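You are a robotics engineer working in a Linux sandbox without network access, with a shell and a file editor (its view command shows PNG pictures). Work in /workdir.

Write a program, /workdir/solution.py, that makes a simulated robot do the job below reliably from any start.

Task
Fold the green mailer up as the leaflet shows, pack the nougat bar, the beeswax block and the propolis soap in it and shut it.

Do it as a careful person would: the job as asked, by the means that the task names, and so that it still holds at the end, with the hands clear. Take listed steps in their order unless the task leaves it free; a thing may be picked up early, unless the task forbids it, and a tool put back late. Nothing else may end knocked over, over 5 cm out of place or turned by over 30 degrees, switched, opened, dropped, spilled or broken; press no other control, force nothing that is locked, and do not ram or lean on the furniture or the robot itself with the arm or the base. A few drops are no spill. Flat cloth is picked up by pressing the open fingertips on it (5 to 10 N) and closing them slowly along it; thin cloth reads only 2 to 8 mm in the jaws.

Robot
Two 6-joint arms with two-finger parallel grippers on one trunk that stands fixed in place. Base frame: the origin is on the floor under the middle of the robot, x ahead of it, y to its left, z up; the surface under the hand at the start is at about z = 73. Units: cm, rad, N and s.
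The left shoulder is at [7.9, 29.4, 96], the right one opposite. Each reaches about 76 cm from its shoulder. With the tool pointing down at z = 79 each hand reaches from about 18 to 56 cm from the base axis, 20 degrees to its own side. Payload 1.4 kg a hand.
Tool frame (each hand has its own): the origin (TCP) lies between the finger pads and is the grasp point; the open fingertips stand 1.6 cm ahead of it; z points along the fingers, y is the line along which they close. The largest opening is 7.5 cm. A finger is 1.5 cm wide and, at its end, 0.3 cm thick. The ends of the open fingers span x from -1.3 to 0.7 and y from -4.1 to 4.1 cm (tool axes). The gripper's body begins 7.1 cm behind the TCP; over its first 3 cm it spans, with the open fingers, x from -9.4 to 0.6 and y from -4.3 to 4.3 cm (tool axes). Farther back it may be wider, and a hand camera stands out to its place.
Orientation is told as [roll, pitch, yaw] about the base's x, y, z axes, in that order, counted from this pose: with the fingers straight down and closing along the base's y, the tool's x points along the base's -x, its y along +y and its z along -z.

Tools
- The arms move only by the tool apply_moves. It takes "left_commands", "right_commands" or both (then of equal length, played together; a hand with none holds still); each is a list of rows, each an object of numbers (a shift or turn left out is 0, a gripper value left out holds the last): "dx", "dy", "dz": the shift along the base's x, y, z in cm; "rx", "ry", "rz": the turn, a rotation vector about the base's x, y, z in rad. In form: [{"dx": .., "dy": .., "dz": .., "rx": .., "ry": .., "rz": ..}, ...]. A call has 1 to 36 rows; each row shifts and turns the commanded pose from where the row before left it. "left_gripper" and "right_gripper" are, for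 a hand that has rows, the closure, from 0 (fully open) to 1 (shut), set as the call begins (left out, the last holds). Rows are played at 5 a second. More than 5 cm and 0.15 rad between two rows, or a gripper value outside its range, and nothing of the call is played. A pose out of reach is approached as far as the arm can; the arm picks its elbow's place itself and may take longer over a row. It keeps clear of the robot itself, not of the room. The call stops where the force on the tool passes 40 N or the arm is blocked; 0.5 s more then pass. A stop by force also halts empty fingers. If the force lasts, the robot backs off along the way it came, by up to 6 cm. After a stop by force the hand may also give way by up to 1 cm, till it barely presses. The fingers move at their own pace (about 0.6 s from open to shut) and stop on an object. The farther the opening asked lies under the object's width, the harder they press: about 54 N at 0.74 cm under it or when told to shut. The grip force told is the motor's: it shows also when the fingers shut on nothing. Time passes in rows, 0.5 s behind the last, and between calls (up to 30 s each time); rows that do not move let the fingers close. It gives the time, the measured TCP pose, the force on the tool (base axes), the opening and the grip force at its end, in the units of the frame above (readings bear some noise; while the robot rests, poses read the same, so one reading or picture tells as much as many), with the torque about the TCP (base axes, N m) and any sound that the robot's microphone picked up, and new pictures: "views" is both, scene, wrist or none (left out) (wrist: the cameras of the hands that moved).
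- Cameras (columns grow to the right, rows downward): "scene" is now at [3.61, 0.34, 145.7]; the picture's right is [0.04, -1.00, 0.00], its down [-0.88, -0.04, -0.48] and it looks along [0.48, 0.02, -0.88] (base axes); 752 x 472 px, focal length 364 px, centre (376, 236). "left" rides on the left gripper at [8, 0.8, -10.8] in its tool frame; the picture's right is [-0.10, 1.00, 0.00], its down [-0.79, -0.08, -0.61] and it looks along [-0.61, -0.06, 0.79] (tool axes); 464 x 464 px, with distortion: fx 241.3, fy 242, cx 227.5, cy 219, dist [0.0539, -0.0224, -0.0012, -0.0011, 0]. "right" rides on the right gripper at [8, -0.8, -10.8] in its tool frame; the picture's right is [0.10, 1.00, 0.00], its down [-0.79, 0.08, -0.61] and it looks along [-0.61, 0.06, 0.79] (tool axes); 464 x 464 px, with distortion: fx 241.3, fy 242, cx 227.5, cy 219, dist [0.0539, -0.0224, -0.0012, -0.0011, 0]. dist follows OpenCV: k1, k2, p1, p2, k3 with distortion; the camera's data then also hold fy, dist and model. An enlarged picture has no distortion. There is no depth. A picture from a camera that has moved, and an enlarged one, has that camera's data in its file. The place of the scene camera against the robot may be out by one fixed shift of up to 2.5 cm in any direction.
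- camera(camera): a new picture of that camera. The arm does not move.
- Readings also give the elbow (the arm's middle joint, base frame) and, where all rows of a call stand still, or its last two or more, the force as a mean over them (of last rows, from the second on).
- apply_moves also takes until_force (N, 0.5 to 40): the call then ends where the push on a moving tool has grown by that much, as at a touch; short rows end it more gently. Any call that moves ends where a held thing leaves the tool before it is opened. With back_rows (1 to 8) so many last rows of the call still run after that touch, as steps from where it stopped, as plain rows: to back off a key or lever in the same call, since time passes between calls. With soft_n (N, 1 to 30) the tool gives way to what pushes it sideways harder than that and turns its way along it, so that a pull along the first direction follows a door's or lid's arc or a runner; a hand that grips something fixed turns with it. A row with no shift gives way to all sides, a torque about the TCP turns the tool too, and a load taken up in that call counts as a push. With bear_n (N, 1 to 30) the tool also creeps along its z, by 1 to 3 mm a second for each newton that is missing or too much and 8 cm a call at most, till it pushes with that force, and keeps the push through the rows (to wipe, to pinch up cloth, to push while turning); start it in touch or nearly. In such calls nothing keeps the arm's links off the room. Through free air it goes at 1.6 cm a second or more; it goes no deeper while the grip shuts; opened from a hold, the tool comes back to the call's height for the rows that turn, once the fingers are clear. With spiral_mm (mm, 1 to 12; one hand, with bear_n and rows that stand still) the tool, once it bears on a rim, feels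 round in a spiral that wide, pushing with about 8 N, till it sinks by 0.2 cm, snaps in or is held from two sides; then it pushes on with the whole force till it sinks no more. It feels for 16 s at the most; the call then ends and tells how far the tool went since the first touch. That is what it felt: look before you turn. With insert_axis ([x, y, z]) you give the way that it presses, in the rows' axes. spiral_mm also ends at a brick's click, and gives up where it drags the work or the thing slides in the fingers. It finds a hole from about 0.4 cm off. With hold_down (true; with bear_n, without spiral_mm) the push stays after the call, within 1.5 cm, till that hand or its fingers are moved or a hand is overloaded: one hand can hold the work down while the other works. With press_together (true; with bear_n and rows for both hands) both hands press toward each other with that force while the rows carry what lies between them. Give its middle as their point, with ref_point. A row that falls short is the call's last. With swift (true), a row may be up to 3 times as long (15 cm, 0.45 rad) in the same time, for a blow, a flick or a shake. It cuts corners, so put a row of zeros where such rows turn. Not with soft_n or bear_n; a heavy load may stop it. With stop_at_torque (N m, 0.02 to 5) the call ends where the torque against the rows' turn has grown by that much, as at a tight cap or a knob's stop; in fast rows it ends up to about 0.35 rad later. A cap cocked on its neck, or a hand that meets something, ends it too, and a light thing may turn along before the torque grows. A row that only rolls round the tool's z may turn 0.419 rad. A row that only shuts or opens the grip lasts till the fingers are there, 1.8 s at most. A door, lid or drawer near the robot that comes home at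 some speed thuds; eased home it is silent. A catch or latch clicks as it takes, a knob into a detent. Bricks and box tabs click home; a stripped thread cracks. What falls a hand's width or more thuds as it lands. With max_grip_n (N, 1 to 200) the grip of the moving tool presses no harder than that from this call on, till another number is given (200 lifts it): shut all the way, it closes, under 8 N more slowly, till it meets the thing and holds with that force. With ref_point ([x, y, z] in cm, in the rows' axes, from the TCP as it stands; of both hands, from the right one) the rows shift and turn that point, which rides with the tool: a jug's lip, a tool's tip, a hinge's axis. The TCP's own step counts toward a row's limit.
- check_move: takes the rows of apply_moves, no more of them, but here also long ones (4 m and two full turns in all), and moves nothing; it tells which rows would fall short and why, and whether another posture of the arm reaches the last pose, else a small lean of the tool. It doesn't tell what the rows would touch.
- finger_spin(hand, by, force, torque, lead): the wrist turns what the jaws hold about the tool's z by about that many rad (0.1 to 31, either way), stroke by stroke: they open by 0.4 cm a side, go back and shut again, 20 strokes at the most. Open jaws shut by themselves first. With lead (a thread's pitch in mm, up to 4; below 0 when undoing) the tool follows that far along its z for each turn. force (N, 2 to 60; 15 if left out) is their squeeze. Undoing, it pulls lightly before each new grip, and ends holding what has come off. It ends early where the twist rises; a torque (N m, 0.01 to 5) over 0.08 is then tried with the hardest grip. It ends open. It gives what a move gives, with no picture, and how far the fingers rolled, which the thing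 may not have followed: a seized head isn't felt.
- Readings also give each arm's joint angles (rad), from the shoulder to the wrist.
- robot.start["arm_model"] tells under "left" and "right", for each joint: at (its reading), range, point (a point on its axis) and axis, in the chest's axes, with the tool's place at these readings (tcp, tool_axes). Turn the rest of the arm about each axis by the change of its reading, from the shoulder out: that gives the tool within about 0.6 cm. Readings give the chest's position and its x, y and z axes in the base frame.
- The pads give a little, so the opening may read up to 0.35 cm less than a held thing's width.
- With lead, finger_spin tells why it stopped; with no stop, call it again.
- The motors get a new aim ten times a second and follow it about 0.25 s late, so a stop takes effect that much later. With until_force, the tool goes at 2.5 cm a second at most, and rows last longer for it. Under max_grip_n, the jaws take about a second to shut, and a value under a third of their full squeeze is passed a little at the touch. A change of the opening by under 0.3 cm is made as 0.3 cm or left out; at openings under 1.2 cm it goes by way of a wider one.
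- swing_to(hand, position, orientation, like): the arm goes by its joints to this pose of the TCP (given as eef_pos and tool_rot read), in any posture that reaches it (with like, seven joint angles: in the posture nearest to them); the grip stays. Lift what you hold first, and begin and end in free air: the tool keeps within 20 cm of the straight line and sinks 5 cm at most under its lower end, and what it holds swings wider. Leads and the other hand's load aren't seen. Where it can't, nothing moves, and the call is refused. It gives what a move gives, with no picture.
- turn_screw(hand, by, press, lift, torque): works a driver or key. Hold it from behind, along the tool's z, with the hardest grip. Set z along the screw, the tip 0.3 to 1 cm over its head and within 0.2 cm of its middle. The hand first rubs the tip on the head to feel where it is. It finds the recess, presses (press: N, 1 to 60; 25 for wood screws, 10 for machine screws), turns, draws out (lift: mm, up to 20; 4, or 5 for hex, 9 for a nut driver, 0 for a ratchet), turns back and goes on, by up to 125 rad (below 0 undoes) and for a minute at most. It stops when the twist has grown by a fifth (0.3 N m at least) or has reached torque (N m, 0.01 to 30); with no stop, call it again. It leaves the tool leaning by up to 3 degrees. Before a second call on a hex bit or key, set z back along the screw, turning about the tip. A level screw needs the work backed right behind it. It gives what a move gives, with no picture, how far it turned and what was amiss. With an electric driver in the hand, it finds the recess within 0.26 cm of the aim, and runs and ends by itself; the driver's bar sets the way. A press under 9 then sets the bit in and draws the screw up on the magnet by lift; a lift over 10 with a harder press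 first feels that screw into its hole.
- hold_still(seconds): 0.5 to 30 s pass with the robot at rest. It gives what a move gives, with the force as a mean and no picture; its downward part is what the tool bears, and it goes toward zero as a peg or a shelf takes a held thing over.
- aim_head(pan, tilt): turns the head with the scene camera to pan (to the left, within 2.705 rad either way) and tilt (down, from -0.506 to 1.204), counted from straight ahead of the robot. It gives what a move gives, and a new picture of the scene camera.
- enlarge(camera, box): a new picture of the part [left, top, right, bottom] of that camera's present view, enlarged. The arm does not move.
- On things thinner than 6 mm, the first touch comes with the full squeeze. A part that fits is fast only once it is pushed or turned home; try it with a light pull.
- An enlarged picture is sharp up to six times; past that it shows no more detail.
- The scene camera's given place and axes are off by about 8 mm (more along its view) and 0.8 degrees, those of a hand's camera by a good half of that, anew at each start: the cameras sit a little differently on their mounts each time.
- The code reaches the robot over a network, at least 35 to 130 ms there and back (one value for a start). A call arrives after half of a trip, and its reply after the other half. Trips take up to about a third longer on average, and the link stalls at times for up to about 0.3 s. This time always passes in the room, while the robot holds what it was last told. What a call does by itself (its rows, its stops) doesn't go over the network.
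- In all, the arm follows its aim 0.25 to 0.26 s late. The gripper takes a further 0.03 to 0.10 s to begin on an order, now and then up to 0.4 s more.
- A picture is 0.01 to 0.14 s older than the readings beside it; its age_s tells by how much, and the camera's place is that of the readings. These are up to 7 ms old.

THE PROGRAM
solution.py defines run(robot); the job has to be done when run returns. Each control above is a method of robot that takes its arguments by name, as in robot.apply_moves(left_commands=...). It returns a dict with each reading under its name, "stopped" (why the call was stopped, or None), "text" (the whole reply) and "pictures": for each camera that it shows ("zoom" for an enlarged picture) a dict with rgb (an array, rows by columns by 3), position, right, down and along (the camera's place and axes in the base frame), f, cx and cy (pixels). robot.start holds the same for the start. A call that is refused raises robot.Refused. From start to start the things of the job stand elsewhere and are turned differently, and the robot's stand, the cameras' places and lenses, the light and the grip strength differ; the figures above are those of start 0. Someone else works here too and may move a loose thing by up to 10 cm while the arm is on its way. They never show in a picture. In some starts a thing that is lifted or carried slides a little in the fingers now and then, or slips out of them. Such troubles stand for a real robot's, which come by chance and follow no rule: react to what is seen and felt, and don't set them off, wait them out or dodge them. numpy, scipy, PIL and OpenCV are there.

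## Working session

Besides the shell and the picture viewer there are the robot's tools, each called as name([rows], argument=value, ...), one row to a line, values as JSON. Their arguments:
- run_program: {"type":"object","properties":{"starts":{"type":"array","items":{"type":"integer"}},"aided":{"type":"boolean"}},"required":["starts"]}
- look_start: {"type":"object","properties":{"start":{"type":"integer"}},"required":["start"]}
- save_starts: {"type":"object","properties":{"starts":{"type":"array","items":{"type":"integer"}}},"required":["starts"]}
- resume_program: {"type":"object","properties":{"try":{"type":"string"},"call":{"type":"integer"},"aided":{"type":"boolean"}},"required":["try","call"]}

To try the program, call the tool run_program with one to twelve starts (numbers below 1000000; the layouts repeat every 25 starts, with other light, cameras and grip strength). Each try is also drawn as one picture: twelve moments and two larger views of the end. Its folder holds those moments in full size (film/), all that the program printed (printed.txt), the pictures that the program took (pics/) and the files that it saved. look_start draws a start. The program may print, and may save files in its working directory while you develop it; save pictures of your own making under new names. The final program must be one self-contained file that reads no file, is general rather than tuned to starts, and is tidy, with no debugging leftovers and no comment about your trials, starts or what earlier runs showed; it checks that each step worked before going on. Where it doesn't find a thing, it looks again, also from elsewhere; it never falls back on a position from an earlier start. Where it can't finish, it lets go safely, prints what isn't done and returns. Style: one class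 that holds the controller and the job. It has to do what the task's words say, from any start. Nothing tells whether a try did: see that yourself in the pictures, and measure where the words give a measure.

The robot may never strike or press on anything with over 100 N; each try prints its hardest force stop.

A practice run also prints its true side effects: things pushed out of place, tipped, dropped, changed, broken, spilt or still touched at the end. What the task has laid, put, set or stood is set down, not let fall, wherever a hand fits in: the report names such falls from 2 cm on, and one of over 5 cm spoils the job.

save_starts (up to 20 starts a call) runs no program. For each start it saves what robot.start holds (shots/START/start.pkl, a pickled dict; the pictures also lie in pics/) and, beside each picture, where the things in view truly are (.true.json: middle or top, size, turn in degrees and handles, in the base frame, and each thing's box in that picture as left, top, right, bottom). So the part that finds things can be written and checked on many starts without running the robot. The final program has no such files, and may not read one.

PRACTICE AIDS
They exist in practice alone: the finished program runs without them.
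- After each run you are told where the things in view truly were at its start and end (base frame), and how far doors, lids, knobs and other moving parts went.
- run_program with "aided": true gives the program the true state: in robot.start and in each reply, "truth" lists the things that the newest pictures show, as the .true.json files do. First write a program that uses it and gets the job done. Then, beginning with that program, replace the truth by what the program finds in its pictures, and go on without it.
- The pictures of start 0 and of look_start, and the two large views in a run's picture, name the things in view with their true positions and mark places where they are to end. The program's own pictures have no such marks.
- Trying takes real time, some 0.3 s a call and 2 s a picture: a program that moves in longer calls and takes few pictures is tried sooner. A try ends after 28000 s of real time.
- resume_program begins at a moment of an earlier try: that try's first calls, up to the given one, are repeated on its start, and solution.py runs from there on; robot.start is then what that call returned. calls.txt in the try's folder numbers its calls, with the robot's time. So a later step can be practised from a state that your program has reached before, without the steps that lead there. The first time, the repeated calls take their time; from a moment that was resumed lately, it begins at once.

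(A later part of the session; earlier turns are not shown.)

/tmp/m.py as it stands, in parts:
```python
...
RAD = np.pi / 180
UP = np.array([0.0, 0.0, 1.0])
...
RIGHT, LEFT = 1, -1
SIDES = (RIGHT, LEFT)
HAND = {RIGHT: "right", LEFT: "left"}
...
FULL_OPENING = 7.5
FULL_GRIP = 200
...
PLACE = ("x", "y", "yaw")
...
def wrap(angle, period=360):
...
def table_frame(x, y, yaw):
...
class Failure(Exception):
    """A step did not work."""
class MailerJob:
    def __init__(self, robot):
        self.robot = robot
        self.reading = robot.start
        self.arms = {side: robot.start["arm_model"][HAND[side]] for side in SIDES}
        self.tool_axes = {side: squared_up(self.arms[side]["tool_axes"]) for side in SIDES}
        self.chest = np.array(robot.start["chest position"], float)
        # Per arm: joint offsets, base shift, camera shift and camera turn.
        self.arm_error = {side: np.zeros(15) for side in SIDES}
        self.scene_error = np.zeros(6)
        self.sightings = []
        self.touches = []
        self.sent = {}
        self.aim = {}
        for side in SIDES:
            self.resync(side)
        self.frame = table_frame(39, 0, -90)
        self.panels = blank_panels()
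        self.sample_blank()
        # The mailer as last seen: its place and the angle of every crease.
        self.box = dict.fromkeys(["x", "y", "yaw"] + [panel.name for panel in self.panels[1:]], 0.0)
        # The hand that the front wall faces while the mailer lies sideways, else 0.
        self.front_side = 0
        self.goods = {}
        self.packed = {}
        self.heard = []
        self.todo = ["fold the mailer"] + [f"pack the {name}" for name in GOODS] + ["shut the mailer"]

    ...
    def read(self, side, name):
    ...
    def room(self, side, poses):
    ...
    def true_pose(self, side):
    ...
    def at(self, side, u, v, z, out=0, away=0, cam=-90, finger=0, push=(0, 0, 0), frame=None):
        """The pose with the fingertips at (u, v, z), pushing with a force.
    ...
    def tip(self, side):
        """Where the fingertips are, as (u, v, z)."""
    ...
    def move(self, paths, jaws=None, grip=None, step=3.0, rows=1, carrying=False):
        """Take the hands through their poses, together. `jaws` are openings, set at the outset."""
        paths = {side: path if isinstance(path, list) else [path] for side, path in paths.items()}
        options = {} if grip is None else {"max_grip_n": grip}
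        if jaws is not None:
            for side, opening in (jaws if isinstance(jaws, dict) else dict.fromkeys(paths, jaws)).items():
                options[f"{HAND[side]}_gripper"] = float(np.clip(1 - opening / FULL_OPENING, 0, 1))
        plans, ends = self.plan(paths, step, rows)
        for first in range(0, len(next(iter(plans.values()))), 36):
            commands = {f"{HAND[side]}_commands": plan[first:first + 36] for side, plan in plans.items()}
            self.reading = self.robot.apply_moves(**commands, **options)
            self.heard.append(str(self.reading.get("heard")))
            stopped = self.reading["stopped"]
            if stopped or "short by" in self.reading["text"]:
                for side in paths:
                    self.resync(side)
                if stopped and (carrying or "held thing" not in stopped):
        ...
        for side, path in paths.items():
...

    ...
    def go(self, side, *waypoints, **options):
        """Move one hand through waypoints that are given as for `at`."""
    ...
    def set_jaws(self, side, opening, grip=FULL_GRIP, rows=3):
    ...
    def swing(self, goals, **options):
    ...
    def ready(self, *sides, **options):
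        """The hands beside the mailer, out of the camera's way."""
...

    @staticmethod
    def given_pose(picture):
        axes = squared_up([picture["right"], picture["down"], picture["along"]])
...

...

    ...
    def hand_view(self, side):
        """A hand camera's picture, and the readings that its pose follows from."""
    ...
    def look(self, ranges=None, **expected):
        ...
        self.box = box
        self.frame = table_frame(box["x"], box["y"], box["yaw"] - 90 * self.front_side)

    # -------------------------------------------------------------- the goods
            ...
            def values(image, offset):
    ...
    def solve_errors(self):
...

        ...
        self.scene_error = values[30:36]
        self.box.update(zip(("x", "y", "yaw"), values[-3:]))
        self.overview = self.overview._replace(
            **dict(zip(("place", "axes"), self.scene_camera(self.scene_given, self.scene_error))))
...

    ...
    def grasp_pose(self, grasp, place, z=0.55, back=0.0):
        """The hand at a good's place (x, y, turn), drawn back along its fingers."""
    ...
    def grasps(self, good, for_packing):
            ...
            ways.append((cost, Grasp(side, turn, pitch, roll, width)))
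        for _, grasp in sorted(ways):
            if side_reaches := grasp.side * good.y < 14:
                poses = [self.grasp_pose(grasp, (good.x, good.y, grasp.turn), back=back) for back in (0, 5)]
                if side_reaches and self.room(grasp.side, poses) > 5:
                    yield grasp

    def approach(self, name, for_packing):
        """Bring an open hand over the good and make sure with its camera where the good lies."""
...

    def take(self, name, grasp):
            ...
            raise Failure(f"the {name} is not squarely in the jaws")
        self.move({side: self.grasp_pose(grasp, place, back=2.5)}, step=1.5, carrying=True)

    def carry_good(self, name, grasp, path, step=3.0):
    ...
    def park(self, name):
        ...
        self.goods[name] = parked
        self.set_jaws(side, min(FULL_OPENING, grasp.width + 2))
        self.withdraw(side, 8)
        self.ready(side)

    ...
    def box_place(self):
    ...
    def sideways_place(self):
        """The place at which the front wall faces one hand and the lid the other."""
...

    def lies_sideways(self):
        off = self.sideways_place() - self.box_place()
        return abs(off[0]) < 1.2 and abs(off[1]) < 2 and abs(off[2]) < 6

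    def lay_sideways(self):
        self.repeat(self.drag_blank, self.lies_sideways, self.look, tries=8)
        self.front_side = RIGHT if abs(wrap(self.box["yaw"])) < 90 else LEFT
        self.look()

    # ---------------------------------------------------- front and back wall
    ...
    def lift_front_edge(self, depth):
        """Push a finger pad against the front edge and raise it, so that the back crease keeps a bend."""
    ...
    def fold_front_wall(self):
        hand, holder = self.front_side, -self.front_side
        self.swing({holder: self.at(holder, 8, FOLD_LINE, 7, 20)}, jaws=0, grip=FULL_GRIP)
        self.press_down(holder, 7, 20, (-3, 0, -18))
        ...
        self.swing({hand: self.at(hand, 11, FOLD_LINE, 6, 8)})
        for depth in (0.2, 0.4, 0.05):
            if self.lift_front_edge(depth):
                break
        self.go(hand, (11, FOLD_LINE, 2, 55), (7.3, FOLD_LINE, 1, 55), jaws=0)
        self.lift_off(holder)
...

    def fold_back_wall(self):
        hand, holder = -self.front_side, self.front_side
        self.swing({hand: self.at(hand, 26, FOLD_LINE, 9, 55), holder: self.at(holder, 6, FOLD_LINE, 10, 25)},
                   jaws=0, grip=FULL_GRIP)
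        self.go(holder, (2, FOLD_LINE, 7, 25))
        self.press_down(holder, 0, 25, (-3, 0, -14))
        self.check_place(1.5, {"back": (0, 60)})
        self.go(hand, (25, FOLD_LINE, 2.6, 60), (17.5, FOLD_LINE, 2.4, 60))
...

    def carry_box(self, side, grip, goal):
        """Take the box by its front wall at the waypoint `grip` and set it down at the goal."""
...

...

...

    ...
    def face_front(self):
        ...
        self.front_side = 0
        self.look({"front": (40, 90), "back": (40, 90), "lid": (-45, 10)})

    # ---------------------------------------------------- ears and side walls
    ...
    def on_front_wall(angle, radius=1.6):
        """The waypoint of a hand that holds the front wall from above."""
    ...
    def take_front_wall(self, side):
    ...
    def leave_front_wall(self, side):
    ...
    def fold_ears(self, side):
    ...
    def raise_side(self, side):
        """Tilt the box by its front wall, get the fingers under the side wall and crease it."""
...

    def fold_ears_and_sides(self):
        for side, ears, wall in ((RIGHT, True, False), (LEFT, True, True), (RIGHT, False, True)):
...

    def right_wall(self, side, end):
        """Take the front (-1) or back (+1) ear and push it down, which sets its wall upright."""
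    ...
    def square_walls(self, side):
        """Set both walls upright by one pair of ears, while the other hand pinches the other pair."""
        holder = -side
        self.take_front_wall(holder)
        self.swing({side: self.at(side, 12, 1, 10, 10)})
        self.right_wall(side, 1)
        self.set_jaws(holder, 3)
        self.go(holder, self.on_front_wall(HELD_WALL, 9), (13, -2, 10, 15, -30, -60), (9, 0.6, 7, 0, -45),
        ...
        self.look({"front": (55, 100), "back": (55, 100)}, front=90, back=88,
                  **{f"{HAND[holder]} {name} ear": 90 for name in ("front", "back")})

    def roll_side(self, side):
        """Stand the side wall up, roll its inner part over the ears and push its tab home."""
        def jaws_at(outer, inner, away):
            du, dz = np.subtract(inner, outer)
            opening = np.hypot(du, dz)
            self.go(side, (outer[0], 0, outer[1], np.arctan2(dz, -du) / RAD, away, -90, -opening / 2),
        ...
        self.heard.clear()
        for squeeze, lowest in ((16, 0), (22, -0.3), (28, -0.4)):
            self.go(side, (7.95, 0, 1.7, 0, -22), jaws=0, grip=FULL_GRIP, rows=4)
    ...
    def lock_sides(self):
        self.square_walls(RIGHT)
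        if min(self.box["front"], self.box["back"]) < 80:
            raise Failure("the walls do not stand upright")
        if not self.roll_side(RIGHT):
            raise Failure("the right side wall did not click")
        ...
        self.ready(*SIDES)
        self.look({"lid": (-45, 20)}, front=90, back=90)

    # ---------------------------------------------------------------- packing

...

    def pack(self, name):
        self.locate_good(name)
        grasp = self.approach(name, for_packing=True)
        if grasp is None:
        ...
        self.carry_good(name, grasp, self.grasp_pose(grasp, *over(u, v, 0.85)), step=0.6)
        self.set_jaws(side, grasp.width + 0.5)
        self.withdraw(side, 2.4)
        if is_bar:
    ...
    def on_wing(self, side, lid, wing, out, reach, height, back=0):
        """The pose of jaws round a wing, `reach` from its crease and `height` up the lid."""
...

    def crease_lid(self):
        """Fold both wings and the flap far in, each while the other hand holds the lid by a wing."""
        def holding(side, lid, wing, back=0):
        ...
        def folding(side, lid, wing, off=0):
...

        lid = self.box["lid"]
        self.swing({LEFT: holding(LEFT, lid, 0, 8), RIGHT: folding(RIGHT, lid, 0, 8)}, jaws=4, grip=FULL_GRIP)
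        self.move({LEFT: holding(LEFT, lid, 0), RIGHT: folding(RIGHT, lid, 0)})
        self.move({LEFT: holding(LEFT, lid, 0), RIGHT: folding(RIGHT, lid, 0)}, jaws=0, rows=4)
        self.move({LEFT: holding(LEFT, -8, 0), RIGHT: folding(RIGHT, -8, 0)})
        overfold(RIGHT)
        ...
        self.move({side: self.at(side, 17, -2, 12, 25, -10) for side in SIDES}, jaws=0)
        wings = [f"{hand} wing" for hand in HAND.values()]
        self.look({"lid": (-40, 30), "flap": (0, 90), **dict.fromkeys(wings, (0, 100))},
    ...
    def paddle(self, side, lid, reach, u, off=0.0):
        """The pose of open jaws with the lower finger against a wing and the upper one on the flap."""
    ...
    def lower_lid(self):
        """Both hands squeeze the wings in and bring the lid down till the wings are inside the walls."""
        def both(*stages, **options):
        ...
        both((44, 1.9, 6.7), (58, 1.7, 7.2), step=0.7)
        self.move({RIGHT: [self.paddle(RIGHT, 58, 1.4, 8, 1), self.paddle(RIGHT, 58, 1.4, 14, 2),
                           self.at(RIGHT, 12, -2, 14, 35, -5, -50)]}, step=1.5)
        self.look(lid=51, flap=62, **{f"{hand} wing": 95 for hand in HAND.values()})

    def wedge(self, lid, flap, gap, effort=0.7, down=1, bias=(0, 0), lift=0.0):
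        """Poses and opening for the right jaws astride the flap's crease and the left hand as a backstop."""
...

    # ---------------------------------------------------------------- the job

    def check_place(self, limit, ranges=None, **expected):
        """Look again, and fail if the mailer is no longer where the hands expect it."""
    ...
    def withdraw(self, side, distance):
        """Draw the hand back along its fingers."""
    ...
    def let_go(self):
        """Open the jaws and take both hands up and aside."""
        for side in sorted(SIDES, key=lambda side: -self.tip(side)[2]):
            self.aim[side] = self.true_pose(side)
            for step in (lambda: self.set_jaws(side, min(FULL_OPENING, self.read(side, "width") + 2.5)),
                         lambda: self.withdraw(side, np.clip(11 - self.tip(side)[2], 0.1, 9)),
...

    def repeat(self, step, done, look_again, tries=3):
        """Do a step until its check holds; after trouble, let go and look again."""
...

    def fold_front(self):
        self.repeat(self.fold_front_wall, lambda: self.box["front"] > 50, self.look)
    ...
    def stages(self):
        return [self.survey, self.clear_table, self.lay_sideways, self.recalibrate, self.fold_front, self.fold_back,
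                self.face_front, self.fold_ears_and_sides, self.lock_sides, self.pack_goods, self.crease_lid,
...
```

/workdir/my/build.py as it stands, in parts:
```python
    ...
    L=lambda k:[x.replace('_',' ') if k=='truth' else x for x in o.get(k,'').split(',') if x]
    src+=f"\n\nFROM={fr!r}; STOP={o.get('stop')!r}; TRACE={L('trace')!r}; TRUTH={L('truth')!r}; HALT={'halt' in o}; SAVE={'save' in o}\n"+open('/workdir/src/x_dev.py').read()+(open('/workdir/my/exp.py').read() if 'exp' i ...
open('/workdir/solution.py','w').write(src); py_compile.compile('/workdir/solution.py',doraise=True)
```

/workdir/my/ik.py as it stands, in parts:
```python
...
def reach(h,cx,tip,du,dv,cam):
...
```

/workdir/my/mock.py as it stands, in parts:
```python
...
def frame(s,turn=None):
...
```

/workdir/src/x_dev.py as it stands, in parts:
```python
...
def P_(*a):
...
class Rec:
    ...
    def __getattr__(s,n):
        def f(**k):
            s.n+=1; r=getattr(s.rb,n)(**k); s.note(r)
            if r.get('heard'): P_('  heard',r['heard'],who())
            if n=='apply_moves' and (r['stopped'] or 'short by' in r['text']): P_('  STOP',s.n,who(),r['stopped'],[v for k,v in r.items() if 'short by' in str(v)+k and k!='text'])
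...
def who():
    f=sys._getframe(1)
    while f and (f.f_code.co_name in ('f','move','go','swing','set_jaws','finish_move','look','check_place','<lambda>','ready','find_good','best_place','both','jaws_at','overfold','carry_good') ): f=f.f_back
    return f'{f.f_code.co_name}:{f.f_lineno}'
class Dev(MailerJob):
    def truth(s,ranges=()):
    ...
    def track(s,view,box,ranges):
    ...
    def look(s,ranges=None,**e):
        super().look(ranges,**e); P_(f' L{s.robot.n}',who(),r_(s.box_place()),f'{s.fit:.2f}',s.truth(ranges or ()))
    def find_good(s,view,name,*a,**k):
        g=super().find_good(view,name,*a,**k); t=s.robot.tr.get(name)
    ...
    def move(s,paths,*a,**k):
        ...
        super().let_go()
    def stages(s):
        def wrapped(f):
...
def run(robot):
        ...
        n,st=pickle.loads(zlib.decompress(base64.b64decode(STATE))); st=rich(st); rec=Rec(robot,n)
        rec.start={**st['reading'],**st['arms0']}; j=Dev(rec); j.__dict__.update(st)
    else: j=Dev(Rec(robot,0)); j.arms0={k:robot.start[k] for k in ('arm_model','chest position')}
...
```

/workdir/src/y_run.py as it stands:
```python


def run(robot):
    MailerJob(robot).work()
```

```bash
cd /workdir; tail -32 runs/079*/log.txt | cut -c1-170; ls runs/093*/pics | tr '\n' ' ' | cut -c1-600
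```

```text
squeeze [5.35,4.87,14.14] e [0.5,0.0,-0.2] F [4,4,0] oth [5.3,4.9,14.2] [3,0,2] | M[0.0,0.0,0.1] 0 t0 B=91 Li=92 Lw=92 Lo=89 Lt=88 L=-12 Ri=98 Rw=90 Ro=90 Rt=81 T=50
6 [5.26,1.8,13.16] e [0.4,0.3,-0.3] F [4,4,0] oth [5.2,1.7,13.1] [2,3,0] | M[0.0,0.0,0.1] 0 t0 B=91? Lfe=89 Li=92 Lw=97 Lo=89 Lt=88 L=8 Ri=98 Rw=93 Ro=90 Rt=81 T=50
30 [5.04,-0.91,11.15] e [0.2,0.3,-0.1] F [2,4,0] oth [5.1,-1.2,11.1] [1,3,-1] | M[0.0,0.0,0.1] 0 t0 B=91? Lfe=89 Li=92 Lw=105 Lo=89 Lt=88 L=29 Ri=98 Rw=102 Ro=90 Rt=81 T=
58 [5.44,-3.28,7.84] e [0.0,0.1,0.1] F [-1,-1,4] oth [5.3,-3.3,8.0] [2,0,2] | M[0.0,0.0,0.1] 0 t0 B=91? Lfe=89 Li=92 Lw=97 Lo=89 Lt=88 L=51 Ri=98 Rw=90 Ro=90 Rt=81 T=65
free [5.27,-3.28,7.96] e [-0.1,0.1,0.3] F [0,0,3] oth [12.0,-2.0,14.0] [1,-4,-1] | M[0.0,0.0,0.1] 0 t0 B=92 F=89 Lfe=89 Li=92 Lw=96 Lo=89 Lt=88 L=50 Rw=87 Rt=81 T=65
on [1.69,-4.9,9.38] e [0.2,0.0,0.1] F [2,-3,3] oth [5.3,-3.3,7.9] [1,-1,2] | M[0.1,-0.0,0.1] 0 t0 B=92? F=90 Lfe=89 Li=92 Lw=94 Lo=89 Lt=88 L=52 Ri=98 Rw=87 Rt=81 T=65
   w 6.23 0.2
back [1.69,-4.91,9.38] e [0.2,0.0,0.1] F [1,-1,2] oth [-0.4,5.2,3.9] [-1,4,-2] | M[0.1,-0.0,0.1] 0 t0 B=92 F=90 Li=92 Lw=87 Lo=89 Lt=88 L=52 Ri=98 Rw=87 Rt=81 T=65
   w 6.23 0.4
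(54,85) [1.86,-4.73,8.04] e [0.4,-0.1,-0.1] F [-2,2,1] oth [-0.5,5.2,3.9] [-1,2,0] | M[0.1,0.1,0.1] 0 t0 B=92 F=90 Li=92 Lw=88 Lo=89 Lt=88 L=59 Ri=98 Rw=88 Rt=81 T=75
   w 5.25 1.0
(55,102) [1.88,-3.97,7.46] e [0.4,-0.0,0.0] F [-1,-2,3] oth [-0.6,5.2,4.0] [-2,8,-2] | M[0.1,0.2,0.1] 1 t0 B=92 F=90 Li=92 Lw=88 Lt=88 L=60 Ri=98 Rw=88 Ro=90 Rt=81 T=94
   w 4.47 2.2
(56,113) [1.85,-3.41,7.13] e [0.3,0.1,-0.0] F [0,-3,3] oth [-0.6,5.2,4.0] [0,2,1] | M[0.0,0.2,0.1] 1 t0 B=92 F=90 Li=92 Lw=88 Lt=88 L=60 Ri=98 Rw=88 Ro=90 Rt=81 T=108
   w 3.8 1.9
(61,114) [1.86,-3.38,6.53] e [0.4,0.2,0.1] F [-1,-3,5] oth [-0.6,5.2,4.0] [1,2,1] | M[0.0,0.2,0.1] 1 t0 B=91 F=90 Li=92 Lw=88 Lt=88 L=64 Ri=98 Rw=88 Ro=90 Rt=81 T=111
   w 3.54 2.8
(66,112) [1.85,-3.5,5.93] e [0.3,0.2,0.2] F [0,-4,5] oth [-0.5,5.3,3.9] [0,2,0] | M[0.0,0.2,0.1] 1 t0 B=91 F=90 Li=92 Lw=88 Lt=88 L=68 Ri=98 Rw=88 Ro=90 Rt=81 T=112
   w 3.57 2.7
(70,110) [1.83,-3.57,5.25] e [0.3,0.3,0.1] F [-1,-3,5] oth [-0.5,5.3,3.9] [-1,5,-1] | M[0.0,0.2,0.1] 1 t0 B=91 F=90 Li=92 Lw=88 Lt=88 L=74 Ri=98 Rw=88 Ro=90 Rt=81 T=110
   w 3.57 3.5
ease [1.64,-4.34,5.13] e [0.1,0.4,0.2] F [1,-1,4] oth [-0.4,5.3,3.8] [1,0,0] | M[0.0,0.1,0.1] 2 t0 B=91 F=89 Li=92 Lw=88 Lt=88 L=72 Ri=98 Rw=88 Ro=90 Rt=81 T=102
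   w 4.44 1.0
off [1.54,-5.99,7.07] e [0.0,0.0,0.1] F [0,1,-1] oth [-0.4,6.5,3.9] [0,-5,2] | M[0.0,0.1,0.1] 2 t0 B=91 F=89 Li=92 Lw=88 Lo=89 Lt=88 L=72 Ri=98 Rw=88 Rt=81 T=102
   w 6.03 0.1
rel [1.99,-6.45,11.0] e [-0.0,0.1,-0.0] F [0,-2,-2] oth [14.0,7.0,7.7] [0,-1,-1] | M[0.0,0.1,0.1] 2 t0 B=91? F=89 Li=92 Lw=88 Lo=89 Lt=88 L=72 Ri=98 Rw=88 Ro=90 Rt=81 T=1
   w 6.03 0.0
6 [0.06,-3.12,6.19] e [0.1,0.1,0.2] F [1,0,4] oth [13.8,7.4,7.7] [0,1,-2] | M[0.0,0.0,0.1] 0 t0 B=91 F=89 Lw=88 Lt=88 L=82 Rfe=89 Ri=98 Rw=88 Ro=90 Rt=81 T=97
5.3 [0.02,-3.2,5.39] e [0.0,0.0,0.1] F [3,-2,4] oth [13.8,7.4,7.7] [0,0,-1] | M[0.0,0.0,0.1] 0 t0 B=91 F=89 Lw=88 Lt=88 L=87 Rfe=89 Ri=98 Rw=88 Ro=90 Rt=81 T=92
4.9 [0.02,-3.2,4.99] e [0.0,0.0,0.1] F [2,-2,3] oth [13.8,7.4,7.7] [0,1,-1] | M[0.0,0.0,0.1] 0 t0 B=91 F=89 Lw=88 Lt=88 L=90 Rfe=89 Ri=98 Rw=89 Ro=90 Rt=81 T=89
4.6 [0.02,-3.24,4.79] e [0.0,-0.0,0.2] F [1,-1,4] oth [13.8,7.4,7.7] [0,1,0] | M[0.0,0.0,0.1] 0 t0 B=91 F=89 Lw=89 Lt=88 L=92 Rfe=89 Ri=98 Rw=89 Ro=90 Rt=81 T=88
end [15.04,-1.85,12.04] e [0.0,0.2,0.0] F [1,-2,1] oth [13.8,7.4,7.8] [1,1,0] | M[0.0,0.0,0.1] 0 t0 B=91 F=89? Lfe=89 Li=92 Lw=89 Lo=89 Lt=88 L=92? Rfe=89 Ri=98 Rw=89 Ro=
470_zoom.json 470_zoom.png 472_scene.json 472_scene.png 474_scene.json 474_scene.png 476_scene.json 476_scene.png 478_scene.json 478_scene.png 480_scene.json 480_scene.png 482_scene.json 482_scene.png 483_zoom.json 483_zoom.png 485_scene.json 485_scene.png 487_scene.json 487_scene.png 489_scene.json 489_scene.png 491_scene.json 491_scene.png 493_scene.json 493_scene.png 495_scene.json 495_scene.png 497_scene.json 497_scene.png 499_scene.json 499_scene.png 501_scene.json 501_scene.png 503_scene.json 503_scene.png 505_scene.json 505_scene.png 507_scene.json 507_scene.png 509_scene.json 509_scene
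```

```bash
cd /workdir; python - <<'EOF'
p='src/x_dev.py'; s=open(p).read()
s=s.replace("""            if r.get('heard'):""","""            for h in ('left','right'):
                if k.get(h+'_gripper',1)<.95 and r[h+'_width']<7.5*(1-k[h+'_gripper'])-.45: P_('  WIDTH',s.n,who(),h,round(7.5*(1-k[h+'_gripper']),2),r[h+'_width'],r[h+'_grasp_force'],len(k[h+'_commands']),[(a,b) for a,b in r.items() if a not in s.start and a not in ('pictures','truth','text','stopped')])
            if r.get('heard'):""")
open(p,'w').write(s)
EOF
python my/build.py from=092:shut_lid halt trace=tuck_flap truth=lid,flap
```

```text
resume 092_start40 call 416
```

resume_program(try="092_start40", call=416, aided=true)

```text
start 40: the program ran to its end; ended at 605 s after 44 calls; force stops 0; side effects: none; picture: runs/094_start40/film.png
truly, at the start (base frame, cm): green mailer middle [45.6, -4.2, 73.1], turned -12.0 degrees; nougat bar middle [41.9, 25.3, 73.8], turned 0.0 degrees; green mailer inside top [45.6, -3.8, 73.3], turned -12.0 degrees; beeswax block middle [56.5, 21.8, 73.8], turned 171.0 degrees; propolis soap middle [33.4, -20.3, 73.9], turned -162.0 degrees; green mailer left front ear middle [34.4, -8.9, 73.1], turned to -0.0 degrees (shut 90.0, open 0.0); green mailer left inner wall middle [29.7, -0.9, 73.1], turned to 0.0 degrees (shut 90.0, open 0.0); green mailer left wall top middle [32.3, -1.5, 73.1], turned to -0.0 degrees (shut 90.0, open 0.0); green mailer left outer wall middle [35.0, -2.0, 73.1], turned to -0.0 degrees (shut 90.0, open 0.0); green mailer left back ear middle [37.2, 4.6, 73.1], turned to 0.0 degrees (shut 90.0, open 0.0); green mailer front wall middle [44.1, -11.0, 73.1], turned to 0.0 degrees (shut 90.0, open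 0.0); green mailer back wall middle [47.0, 2.8, 73.1], turned to -0.0 degrees (shut 90.0, open 0.0); green mailer left lid wing middle [39.7, 11.4, 73.1], turned to 0.0 degrees (shut 90.0, open 0.0); green mailer right front ear middle [53.9, -12.9, 73.1], turned to -0.0 degrees (shut 90.0, open 0.0); green mailer lid middle [48.4, 9.5, 73.1], turned to -0.0 degrees (shut 90.0, open 0.0); green mailer right outer wall middle [56.1, -6.3, 73.1], turned to -0.0 degrees (shut 90.0, open 0.0)
truly, at the end (base frame, cm): green mailer middle [38.4, 1.2, 73.1], turned -90.0 degrees; nougat bar middle [41.5, 0.7, 74.1], turned -90.0 degrees; green mailer inside top [38.8, 1.2, 73.3], turned -90.0 degrees; beeswax block middle [37.0, 4.9, 74.1], turned 90.0 degrees; propolis soap middle [37.3, -2.1, 74.2], turned -90.0 degrees; green mailer left wall top middle [38.4, 9.2, 78.0], turned to 87.4 degrees (shut 90.0, open 0.0); green mailer left outer wall middle [38.4, 9.6, 75.6], turned to 89.4 degrees (shut 90.0, open 0.0); green mailer right wall top middle [38.4, -6.8, 78.0], turned to 80.9 degrees (shut 90.0, open 0.0); green mailer left front ear middle [35.7, 9.2, 75.4], turned to 89.3 degrees (shut 90.0, open 0.0); green mailer left inner wall middle [38.4, 8.9, 75.7], turned to 91.8 degrees (shut 90.0, open 0.0); green mailer left lid wing middle [38.5, 8.5, 76.1], turned to 88.6 degrees (shut 90.0, open 0.0); green mailer right outer wall middle [38.4, -7.1, 75.6], turned to 89.5 degrees (shut 90.0, open 0.0); green mailer right front ear middle [35.7, -6.8, 75.4], turned to 89.4 degrees (shut 90.0, open 0.0); green mailer right inner wall middle [38.4, -6.4, 75.7], turned to 98.2 degrees (shut 90.0, open 0.0); green mailer right lid wing middle [38.5, -6.0, 76.0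], turned to 88.6 degrees (shut 90.0, open 0.0); green mailer lid middle [38.5, 1.2, 77.7], turned to 91.5 degrees (shut 90.0, open 0.0)
truly, parts that move: green mailer left front ear turns from 90 (shut) to 0 (open) degrees: -0 at the start, -0 to 89.3 on the way, 89.3 at the end; green mailer left inner wall turns from 90 (shut) to 0 (open) degrees: 0 at the start, 0 to 91.8 on the way, 91.8 at the end; green mailer left wall top turns from 90 (shut) to 0 (open) degrees: -0 at the start, -0 to 87.4 on the way, 87.4 at the end; green mailer left outer wall turns from 90 (shut) to 0 (open) degrees: -0 at the start, -0 to 89.4 on the way, 89.4 at the end; green mailer left back ear turns from 90 (shut) to 0 (open) degrees: 0 at the start, 0 to 0 on the way, 0 at the end; green mailer front wall turns from 90 (shut) to 0 (open) degrees: 0 at the start, 0 to 89.5 on the way, 89.3 at the end; green mailer back wall turns from 90 (shut) to 0 (open) degrees: -0 at the start, -0 to 91.6 on the way, 91.2 at the end; green mailer left lid wing turns from 90 (shut) to 0 (open) degrees: 0 at the start, 0 to 103.5 on the way, 88.6 at the end
```

```bash
cd /workdir; cut -c1-300 runs/094*/log.txt | sed -n '7,50p'
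```

```text
  433 tuck_flap:1473 r[1.5,-1.8,9.3] e[-0.1,0.0,0.0] F[0,-1,3] w6.3 l[-0.6,5.3,4.0] e[-0.1,0.0,0.0] F[0,5,-1] w0.0 L=47 T=74
  435 tuck_flap:1478 r[1.6,-1.9,8.2] e[0.1,0.1,-0.1] F[-4,2,2] w5.2 l[-0.6,5.3,4.0] e[-0.1,-0.0,-0.0] F[-1,6,-2] w0.0 L=52 T=88
  437 tuck_flap:1478 r[1.6,-1.6,7.8] e[0.1,0.2,-0.1] F[-2,-2,3] w4.4 l[-0.6,5.2,4.0] e[-0.1,-0.1,-0.0] F[1,2,1] w0.0 L=55 T=104
  439 tuck_flap:1478 r[1.6,-1.2,7.6] e[0.1,0.4,0.1] F[0,-4,1] w3.9 l[-0.6,5.1,4.0] e[-0.1,-0.1,-0.0] F[0,2,1] w0.0 L=54 T=117
  441 tuck_flap:1478 r[1.6,-1.3,7.1] e[0.1,0.5,0.2] F[0,-3,6] w3.6 l[-0.6,5.2,3.9] e[-0.1,-0.0,-0.1] F[0,9,-3] w0.0 L=58 T=123
  443 tuck_flap:1478 r[1.6,-1.5,6.5] e[0.1,0.5,0.2] F[1,-2,6] w3.6 l[-0.6,5.3,4.0] e[-0.1,-0.0,-0.0] F[-1,4,-1] w0.0 L=63 T=123
  445 tuck_flap:1478 r[1.5,-1.8,6.0] e[-0.0,0.4,0.1] F[1,0,5] w3.6 l[-0.5,5.3,4.0] e[-0.1,0.0,-0.0] F[0,-1,2] w0.0 L=68 T=122
  447 tuck_flap:1481 r[1.4,-2.2,5.8] e[-0.1,0.5,0.2] F[-1,0,5] w4.3 l[-0.5,5.3,3.9] e[-0.1,0.0,-0.1] F[1,-4,2] w0.0 L=69 T=111
  449 tuck_flap:1482 r[1.4,-3.2,8.1] e[-0.1,0.1,-0.1] F[-1,2,0] w6.0 l[-0.6,6.4,4.0] e[-0.1,-0.1,0.0] F[0,-2,1] w0.0 L=67 T=104
  451 tuck_flap:1484 r[1.9,-3.5,11.7] e[-0.1,0.1,-0.2] F[1,-1,-2] w6.0 l[14.0,6.9,7.8] e[-0.0,-0.2,-0.1] F[2,6,-2] w0.0 L=67 T=104
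  453 tuck_flap:1485 r[14.9,-1.8,14.0] e[-0.1,0.2,-0.0] F[1,-2,0] w6.0 l[20.0,1.9,11.8] e[-0.0,-0.1,-0.1] F[2,5,-1] w0.0 L=67
 L454 tuck_flap:1486 [39.2,0.5,-90.7] 0.99 d[0.8,-0.7,-0.7] L=31/67 Lw(95/88) Rt(90/81) Ri(90/98) Rw(95/88)
 L459 press_lid:1494 [39.2,0.5,-90.7] 0.97 d[0.8,-0.7,-0.7] L=31/92 Rt(90/81) Ri(90/98)
END 459 604.7 2
L=92 Lfe=89 Lo=89 Lt=87 Li=92 Lw=89 Rfe=89 Ro=90 Rt=81 Ri=98 Rw=89
```

```bash
cd /workdir
python - <<'EOF'
def sub(p,old,new,cnt=1):
    s=open(p).read(); assert old in s,(p,old[:50]); open(p,'w').write(s.replace(old,new,cnt))
def between(p,a,b,new):
    s=open(p).read(); i=s.index(a); j=s.index(b,i) if b else len(s); open(p,'w').write(s[:i]+new+s[j:])
A,B,C,D,E,F=[f'src/{n}.py' for n in ('a_head','b_motion','c_vision','d_goods','e_fold','f_shut')]
sub(A,'''        self.frame = table_frame(39, 0, -90)
''','''        self.opening = dict.fromkeys(SIDES, FULL_OPENING)
        # The nearest x at which there is known to be table, and the x of the work place.
        self.table_edge, self.home = 0.0, 39.0
        self.frame = table_frame(self.home, 0, -90)
''')
sub(A,'''        self.packed = {}
''','''        self.packed = {}
        self.held = None
''')
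sub(B,'''                options[f"{HAND[side]}_gripper"] = float(np.clip(1 - opening / FULL_OPENING, 0, 1))
''','''                if grip is not None or abs(opening - self.opening[side]) > 0.3:
                    self.opening[side] = opening
                    options[f"{HAND[side]}_gripper"] = float(np.clip(1 - opening / FULL_OPENING, 0, 1))
''')
# goods
between(D,'''        for _, grasp in sorted(ways):''','''    def approach''','''        for _, grasp in sorted(ways):
            poses = (self.grasp_pose(grasp, (good.x, good.y, grasp.turn), back=back) for back in (0, 5))
            if grasp.side * good.y < 14 and self.room(grasp.side, poses) > 5:
                yield grasp

''')
sub(D,'''        self.move({side: self.grasp_pose(grasp, place, back=2.5)}, step=1.5, carrying=True)
''','''        self.held = grasp, place
        self.move({side: self.grasp_pose(grasp, place, back=2.5)}, step=1.5, carrying=True)

    def release(self, play):
        grasp, _ = self.held
        self.held = None
        self.set_jaws(grasp.side, min(FULL_OPENING, grasp.width + play))

    def put_back(self):
        """Return a good that is still in the hand to where it was taken."""
        grasp, place = self.held
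        side, pose = grasp.side, self.true_pose(grasp.side)
        if self.read(side, "width") > grasp.width - 0.7:
            u, _, z = self.tip(side)
            height = 6.8 if u < 16 else 3
            self.move({side: pose._replace(place=pose.place + UP * (height - z))})
            self.swing({side: self.grasp_pose(grasp, place, height)})
            self.move({side: self.grasp_pose(grasp, place, 0.65)}, step=1)
        self.release(2)
''')
sub(D,'''        self.set_jaws(side, min(FULL_OPENING, grasp.width + 2))
        self.withdraw(side, 8)''','''        self.release(2)
        self.withdraw(side, 8)''')
sub(F,'''        self.set_jaws(side, grasp.width + 0.5)
''','''        self.release(0.5)
''')
# front wall
sub(E,'''        hand, holder = self.front_side, -self.front_side
        self.swing({holder''','''        self.lay_sideways()
        hand, holder = self.front_side, -self.front_side
        self.swing({holder''')
sub(E,'''        for depth in (0.2, 0.4, 0.05):
            if self.lift_front_edge(depth):
                break
''','''        if not any(self.lift_front_edge(depth) for depth in (0.2, 0.4, 0.05)):
            raise Failure("the front edge does not come up")
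''')
sub(E,'''        self.front_side = RIGHT if abs(wrap(self.box["yaw"])) < 90 else LEFT
        self.look()
''','''        self.front_side = RIGHT if abs(wrap(self.box["yaw"])) < 90 else LEFT
        self.update_frame()
''')
sub(C,'''        self.frame = table_frame(box["x"], box["y"], box["yaw"] - 90 * self.front_side)
''','''        self.update_frame()

    def update_frame(self):
        self.frame = table_frame(self.box["x"], self.box["y"], self.box["yaw"] - 90 * self.front_side)
''')
sub(C,'''        self.box.update(zip(("x", "y", "yaw"), values[-3:]))
''','''        self.box.update(zip(PLACE, values[-3:]))
        self.update_frame()
''')
sub(E,'''        hand, holder = -self.front_side, self.front_side
        self.swing({hand''','''        hand, holder = -self.front_side, self.front_side
        if not self.lies_sideways(slack=2):
            self.carry_box(holder, (5.25, -1, 1.8, 18, 0, -90), self.sideways_place())
            self.ready(holder)
            self.look()
        self.swing({hand''')
sub(E,'''    def lies_sideways(self):
        off = self.sideways_place() - self.box_place()
        return abs(off[0]) < 1.2 and abs(off[1]) < 2 and abs(off[2]) < 6
''','''    def lies_sideways(self, slack=1.0):
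        return (np.abs(self.sideways_place() - self.box_place()) < slack * np.array([1.2, 2, 6])).all()
''')
sub(E,'''    def lay_sideways(self):
        self.repeat(self.drag_blank, self.lies_sideways, self.look, tries=8)
''','''    def lay_sideways(self, slack=1.0):
        self.repeat(self.drag_blank, lambda: self.lies_sideways(slack), self.look, tries=8)
''')
sub(E,'''        self.lay_sideways()
        hand''','''        self.lay_sideways(slack=2)
        hand''')
sub(E,'''    def carry_box(self''','''    def look_at_ends(self):
        self.look({"front": (0, 90), "back": (0, 90), "lid": (-45, 10)})

    def fold_ends(self):
        self.repeat(self.fold_front_wall, lambda: self.box["front"] > 50, self.look_at_ends)
        self.repeat(self.fold_back_wall, lambda: self.box["back"] > 50, self.look_at_ends)

    def carry_box(self''')
sub(E,'''        self.look({"front": (40, 90), "back": (40, 90), "lid": (-45, 10)})
''','''        self.look_at_ends()

    def centre_box(self):
        """Bring the box back to the work place if it has strayed."""
        def carry():
            side = RIGHT if self.box["y"] < 0 else LEFT
            self.ready(-side)
            self.carry_box(side, self.on_front_wall(self.box["front"], 2.9), goal)
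            self.go(side, (14, -5, 12, 30, 0, 0))
            self.ready(side)
            self.look()

        goal = np.array([self.home, 0, -90])
        self.repeat(carry, lambda: (np.abs(wrap(goal - self.box_place())) < [1.8, 2.5, 7]).all(), self.look)
''')
between(E,'''    def fold_ears_and_sides(self):''','''    def right_wall''','''    def look_at_walls(self):
        ranges = {"front": (45, 95), "back": (45, 95)}
        for hand in HAND.values():
            ranges.update({f"{hand} front ear": (0, 100), f"{hand} back ear": (0, 100), f"{hand} outer": (0, 90)})
        self.look(ranges)

    def fold_ears_and_sides(self):
        def folded(side, with_wall):
            hand = HAND[side]
            return (min(self.box[f"{hand} front ear"], self.box[f"{hand} back ear"]) > 45
                    and (not with_wall or self.box[f"{hand} outer"] > 14))

        def fold(side, with_wall):
            self.centre_box()
            self.take_front_wall(-side)
            self.fold_ears(side)
            if with_wall:
                self.raise_side(side)
            self.leave_front_wall(-side)
            self.ready(*SIDES)
            self.look_at_walls()

        for step in ((RIGHT, False), (LEFT, True), (RIGHT, True)):
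            self.repeat(lambda: fold(*step), lambda: folded(*step), self.look_at_walls)

''')
sub(E,'''        holder = -side
        self.take_front_wall(holder)
''','''        holder = -side
        self.fold_ears_and_sides()
        self.centre_box()
        self.take_front_wall(holder)
''')
sub(E,'''                  **{f"{HAND[holder]} {name} ear": 90 for name in ("front", "back")})
''','''                  **{f"{HAND[holder]} {name} ear": 90 for name in ("front", "back")})
        if not self.walls_upright():
            raise Failure("the walls do not stand upright")

    def walls_upright(self):
        return min(self.box["front"], self.box["back"]) > 82
''')
sub(E,'''        self.square_walls(RIGHT)
        if min(self.box["front"], self.box["back"]) < 80:
            raise Failure("the walls do not stand upright")
''','''        self.repeat(lambda: self.square_walls(RIGHT), self.walls_upright, self.look_at_walls, tries=5)
''')
sub(E,'((16, 0), (22, -0.3), (28, -0.4))','((20, -0.2), (24, -0.35), (28, -0.45))')
sub(E,'''        self.look({"lid": (-45, 20)}, front=90, back=90)
''','''        self.look({"lid": (-45, 20)}, front=90, back=90)
        self.todo.remove("fold the mailer")
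''')
sub(F,'''    def pack(self, name):
''','''    def pack(self, name):
        self.centre_box()
''')
# lid
sub(F,'''    def crease_lid(self):
        """Fold both''','''    def fold_lid_parts(self):
        """Fold both''')
sub(F,'''        lid = self.box["lid"]
        self.swing({LEFT: holding(LEFT, lid, 0, 8), RIGHT: folding(RIGHT, lid, 0, 8)}, jaws=4, grip=FULL_GRIP)
        self.move({LEFT: holding(LEFT, lid, 0), RIGHT: folding(RIGHT, lid, 0)})
        self.move({LEFT: holding(LEFT, lid, 0), RIGHT: folding(RIGHT, lid, 0)}, jaws=0, rows=4)
''','''        self.centre_box()
        lid, left, right = self.box["lid"], self.box["left wing"], self.box["right wing"]
        self.swing({LEFT: self.on_wing(LEFT, lid, left, 52, 1.5, 5.2, 8), RIGHT: folding(RIGHT, lid, right, 8)},
                   jaws=4, grip=FULL_GRIP)
        self.move({LEFT: holding(LEFT, lid, left), RIGHT: folding(RIGHT, lid, right)})
        self.move({LEFT: holding(LEFT, lid, left), RIGHT: folding(RIGHT, lid, right)}, jaws=0, rows=4)
''')
between(F,'''        wings = [f"{hand} wing"''','''    @staticmethod
    def lid_profile''','''        self.box.update({"lid": -12, "flap": 50, "left wing": 68, "right wing": 68})
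        self.look_at_open_lid()

    def look_at_open_lid(self):
        self.look({"lid": (-40, 30), "flap": (0, 90), "left wing": (0, 100), "right wing": (0, 100)})

    def crease_lid(self):
        def creased():
            return min(self.box["left wing"], self.box["right wing"]) > 50 and self.box["flap"] > 35

        self.repeat(self.fold_lid_parts, creased, self.look_at_open_lid)

    def look_from_side(self, **expected):
        """From above, a lid looks alike at two angles; the left hand's camera sees it from the side."""
        self.box.update(expected)
        self.swing({LEFT: self.at(LEFT, 19, -4, 13, 42)}, jaws=0, grip=FULL_GRIP)
        seen, _ = self.track(self.hand_view(LEFT)[0], self.box, {"lid": (-30, 93), "flap": (40, 115)})
        self.ready(LEFT)
        self.look(lid=seen["lid"], flap=seen["flap"])

''')
between(F,'''        lid = self.box["lid"]
        both((lid, 3, 16''','''        self.move({RIGHT: [self.paddle(RIGHT, 58, 1.4''','''        def reach(lid):
            return np.interp(lid, (0, 30, 58), (3, 2.1, 1.7))

        start = self.box["lid"]
        self.swing({side: self.paddle(side, start, reach(start), 16, 1.2) for side in SIDES}, jaws=5.6, grip=FULL_GRIP)
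        both((start, reach(start), 10.5, 1.2))
        self.check_place(1.5)
        both((start, reach(start), 8, 1), (start, reach(start), 6.6, 0.5), step=0.7)
        both(*((lid, reach(lid), 6.6) for lid in (-3, 6, 18, 30, 44) if lid > start), (58, 1.7, 7.2), step=0.7)
''')
sub(F,'''        self.look(lid=51, flap=62, **{f"{hand} wing": 95 for hand in HAND.values()})''','''        self.box.update({"lid": 49, "flap": 68, "left wing": 90, "right wing": 90})
        self.look()''')
between(F,'''    def wedge(self''','''    # ---------------------------------------------------------------- the job''','''    def wedge(self, lid, flap, reach, gap, opening, effort=0.0, down=0.0, bias=(0, 0), lift=0.0):
        """Poses for the right jaws astride the flap's crease and for the left hand as a backstop.

        The front finger is on the flap, `reach` from its crease; the back one is `gap` off the lid.
        """
        hinge, along, outward = self.lid_profile(lid, flap)
        front = hinge + reach * along[1] + 0.1 * outward[1]
        rise = (hinge - front) @ outward[0] + 0.3 + gap
        span = rise * outward[0] - np.sqrt(opening ** 2 - rise ** 2) * along[0]
        force = -effort * RAD * min(flap - 50, 0.47 * flap + 5) / reach * outward[1] - down * outward[0] + bias
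        return {RIGHT: self.at(RIGHT, 1.5, front[0], front[1] + lift, 22, -np.arctan2(span[1], span[0]) / RAD, 0,
                               opening / 2, (0, *force)),
                LEFT: self.at(LEFT, -0.5, 5.25, 4, 55, 5, push=(0, -0.85 * max(force[0], 0), 0))}

    def tuck_flap(self):
        """Bend the flap in behind the front wall while the lid goes down."""
        self.move({RIGHT: [self.at(RIGHT, 10, -3, 14, 28, -10, -10), self.wedge(51, 66, 2.9, 1, 6.2, lift=3.5)[RIGHT]]},
                  jaws=6.2)
        poses = self.wedge(51, 68, 2.9, 1, 6.2, 17, 1)
        self.move({RIGHT: poses[RIGHT]}, step=1)
        self.move({LEFT: [self.paddle(LEFT, 58, 1.7, 8, 1), self.paddle(LEFT, 58, 1.7, 14, 2), self.at(LEFT, 13, 7, 8, 55)]})
        self.go(LEFT, (9, 7.5, 5, 55, 5), (-0.5, 6.5, 4, 55, 5), jaws=0)
        self.move(poses, step=1)
        bias = np.zeros(2)
        for stage in ((54, 85, 2.9, 0.2, 5.2, 17, 1), (55, 102, 2.9, 0, 4.4, 17, 2), (56, 113, 2.9, -0.2, 3.7, 17, 3.5),
                      (61, 113, 2.9, -0.5, 3.7, 17, 4.5), (67, 111, 2.7, -0.6, 3.7, 15, 4.5),
                      (73, 106, 2.2, -0.6, 3.7, 10, 4.5), (79, 97, 1.7, -0.6, 3.7, 3, 4)):
            poses = self.wedge(*stage, bias)
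            self.move(poses, jaws={RIGHT: stage[4]}, rows=4)
            bias = bias - 2 * (self.frame.axes.T @ (self.true_pose(RIGHT).place - poses[RIGHT].place))[1:]
        self.move({RIGHT: self.at(RIGHT, 1.5, -6, 7, 22, -18, 0, 3), LEFT: self.at(LEFT, -0.5, 6.5, 4, 55, 5)},
                  jaws={RIGHT: 6}, step=1)
        self.move({RIGHT: self.at(RIGHT, 2, -6.5, 11, 22, -18, 0, 3), LEFT: self.at(LEFT, 14, 7, 8, 55)})
        self.move({RIGHT: self.at(RIGHT, 15, -2, 14, 45, -10, -30), LEFT: self.at(LEFT, 20, 2, 12, 40)})
        self.look_from_side(lid=76, flap=98)

    def press_lid(self):
        slant = 20, -10, -30
        self.swing({RIGHT: self.at(RIGHT, 2, -3, 12, *slant)}, jaws=0, grip=FULL_GRIP)
        self.go(RIGHT, (0, -3, 8.5, *slant))
        self.go(RIGHT, (0, -3.2, 5.3, *slant), (0, -3.2, 4.6, *slant), step=0.7)
        self.go(RIGHT, (0, -3, 8, *slant), (15, -2, 12, 45, -10))
        self.ready(RIGHT)
        self.look_from_side(lid=90, flap=90)

    def shut_lid(self):
        def close():
            if self.box["lid"] < 60:
                self.lower_lid()
                self.tuck_flap()
            if self.box["lid"] >= 60:
                self.press_lid()

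        self.repeat(close, lambda: self.box["lid"] > 85, self.look_from_side, tries=5)
        self.todo.remove("shut the mailer")

''')
sub(F,'''        """Open the jaws and take both hands up and aside."""
''','''        """Set down what is held, open the jaws and take both hands up and aside."""
        if self.held:
            self.attempt(self.put_back)
            self.held = None
''')
between(F,'''            for step in (lambda: self.set_jaws''','''    def repeat''','''            self.attempt(lambda: self.set_jaws(side, min(FULL_OPENING, self.read(side, "width") + 2.5)))
            self.attempt(lambda: self.withdraw(side, np.clip(11 - self.tip(side)[2], 0.1, 9)))
            self.attempt(lambda: self.ready(side))

    def attempt(self, step):
        try:
            step()
        except (Failure, self.robot.Refused) as trouble:
            print(f"while letting go: {trouble}")

''')
between(F,'''    def fold_front(self):''','''    def stages''','')
sub(F,'self.fold_front, self.fold_back,','self.fold_ends,')
X='src/x_dev.py'
sub(X,"    def find_good(","""    def look_from_side(s,**e):
        super().look_from_side(**e); P_('  side',s.truth(('lid','flap')))
    def find_good(""")
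sub(X,"'overfold','carry_good')","'overfold','carry_good','look_at_walls','look_at_ends','look_at_open_lid','attempt')")
sub(X,"j.__dict__.update(st)","j.__dict__.update(st); j.opening={d:j.read(d,'width') for d in SIDES}")
EOF
python my/build.py from=092:shut_lid trace=tuck_flap truth=lid,flap save
```

```text
resume 092_start40 call 416
```

resume_program(try="092_start40", call=416, aided=true)

```text
start 40: the program ran to its end; ended at 613 s after 51 calls; force stops 0; side effects: none; picture: runs/095_start40/film.png
truly, at the start (base frame, cm): green mailer middle [45.6, -4.2, 73.1], turned -12.0 degrees; nougat bar middle [41.9, 25.3, 73.8], turned 0.0 degrees; green mailer inside top [45.6, -3.8, 73.3], turned -12.0 degrees; beeswax block middle [56.5, 21.8, 73.8], turned 171.0 degrees; propolis soap middle [33.4, -20.3, 73.9], turned -162.0 degrees; green mailer left front ear middle [34.4, -8.9, 73.1], turned to -0.0 degrees (shut 90.0, open 0.0); green mailer left inner wall middle [29.7, -0.9, 73.1], turned to 0.0 degrees (shut 90.0, open 0.0); green mailer left wall top middle [32.3, -1.5, 73.1], turned to -0.0 degrees (shut 90.0, open 0.0); green mailer left outer wall middle [35.0, -2.0, 73.1], turned to -0.0 degrees (shut 90.0, open 0.0); green mailer left back ear middle [37.2, 4.6, 73.1], turned to 0.0 degrees (shut 90.0, open 0.0); green mailer front wall middle [44.1, -11.0, 73.1], turned to 0.0 degrees (shut 90.0, open 0.0); green mailer back wall middle [47.0, 2.8, 73.1], turned to -0.0 degrees (shut 90.0, open 0.0); green mailer left lid wing middle [39.7, 11.4, 73.1], turned to 0.0 degrees (shut 90.0, open 0.0); green mailer right front ear middle [53.9, -12.9, 73.1], turned to -0.0 degrees (shut 90.0, open 0.0); green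 mailer lid middle [48.4, 9.5, 73.1], turned to -0.0 degrees (shut 90.0, open 0.0); green mailer right outer wall middle [56.1, -6.3, 73.1], turned to -0.0 degrees (shut 90.0, open 0.0)
truly, at the end (base frame, cm): green mailer middle [38.7, 1.3, 73.1], turned -90.0 degrees; green mailer left wall top middle [38.7, 9.3, 78.0], turned to 87.4 degrees (shut 90.0, open 0.0); green mailer left outer wall middle [38.7, 9.6, 75.6], turned to 89.4 degrees (shut 90.0, open 0.0); green mailer right wall top middle [38.7, -6.8, 78.0], turned to 80.9 degrees (shut 90.0, open 0.0); green mailer left front ear middle [36.0, 9.3, 75.4], turned to 89.3 degrees (shut 90.0, open 0.0); green mailer left inner wall middle [38.7, 8.9, 75.7], turned to 91.8 degrees (shut 90.0, open 0.0); green mailer left lid wing middle [38.7, 8.5, 76.1], turned to 88.6 degrees (shut 90.0, open 0.0); green mailer right outer wall middle [38.7, -7.1, 75.6], turned to 89.5 degrees (shut 90.0, open 0.0); green mailer right front ear middle [36.0, -6.7, 75.4], turned to 89.4 degrees (shut 90.0, open 0.0); green mailer right inner wall middle [38.7, -6.4, 75.7], turned to 98.2 degrees (shut 90.0, open 0.0); green mailer right lid wing middle [38.7, -6.0, 76.1], turned to 88.6 degrees (shut 90.0, open 0.0); green mailer lid middle [38.7, 1.3, 77.8], turned to 91.0 degrees (shut 90.0, open 0.0); green mailer tuck flap middle [34.3, 1.2, 75.6], turned to 88.5 degrees (shut 90.0, open 0.0); green mailer front wall middle [34.0, 1.3, 75.5], turned to 89.3 degrees (shut 90.0, open 0.0); green mailer back wall middle [43.3, 1.3, 75.6], turned to 91.2 degrees (shut 90.0, open 0.0)
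truly, parts that move: green mailer left front ear turns from 90 (shut) to 0 (open) degrees: -0 at the start, -0 to 89.3 on the way, 89.3 at the end; green mailer left inner wall turns from 90 (shut) to 0 (open) degrees: 0 at the start, 0 to 91.8 on the way, 91.8 at the end; green mailer left wall top turns from 90 (shut) to 0 (open) degrees: -0 at the start, -0 to 87.4 on the way, 87.4 at the end; green mailer left outer wall turns from 90 (shut) to 0 (open) degrees: -0 at the start, -0 to 89.4 on the way, 89.4 at the end; green mailer left back ear turns from 90 (shut) to 0 (open) degrees: 0 at the start, 0 to 0 on the way, 0 at the end; green mailer front wall turns from 90 (shut) to 0 (open) degrees: 0 at the start, 0 to 89.5 on the way, 89.3 at the end; green mailer back wall turns from 90 (shut) to 0 (open) degrees: -0 at the start, -0 to 91.6 on the way, 91.2 at the end; green mailer left lid wing turns from 90 (shut) to 0 (open) degrees: 0 at the start, 0 to 97.9 on the way, 88.6 at the end
```

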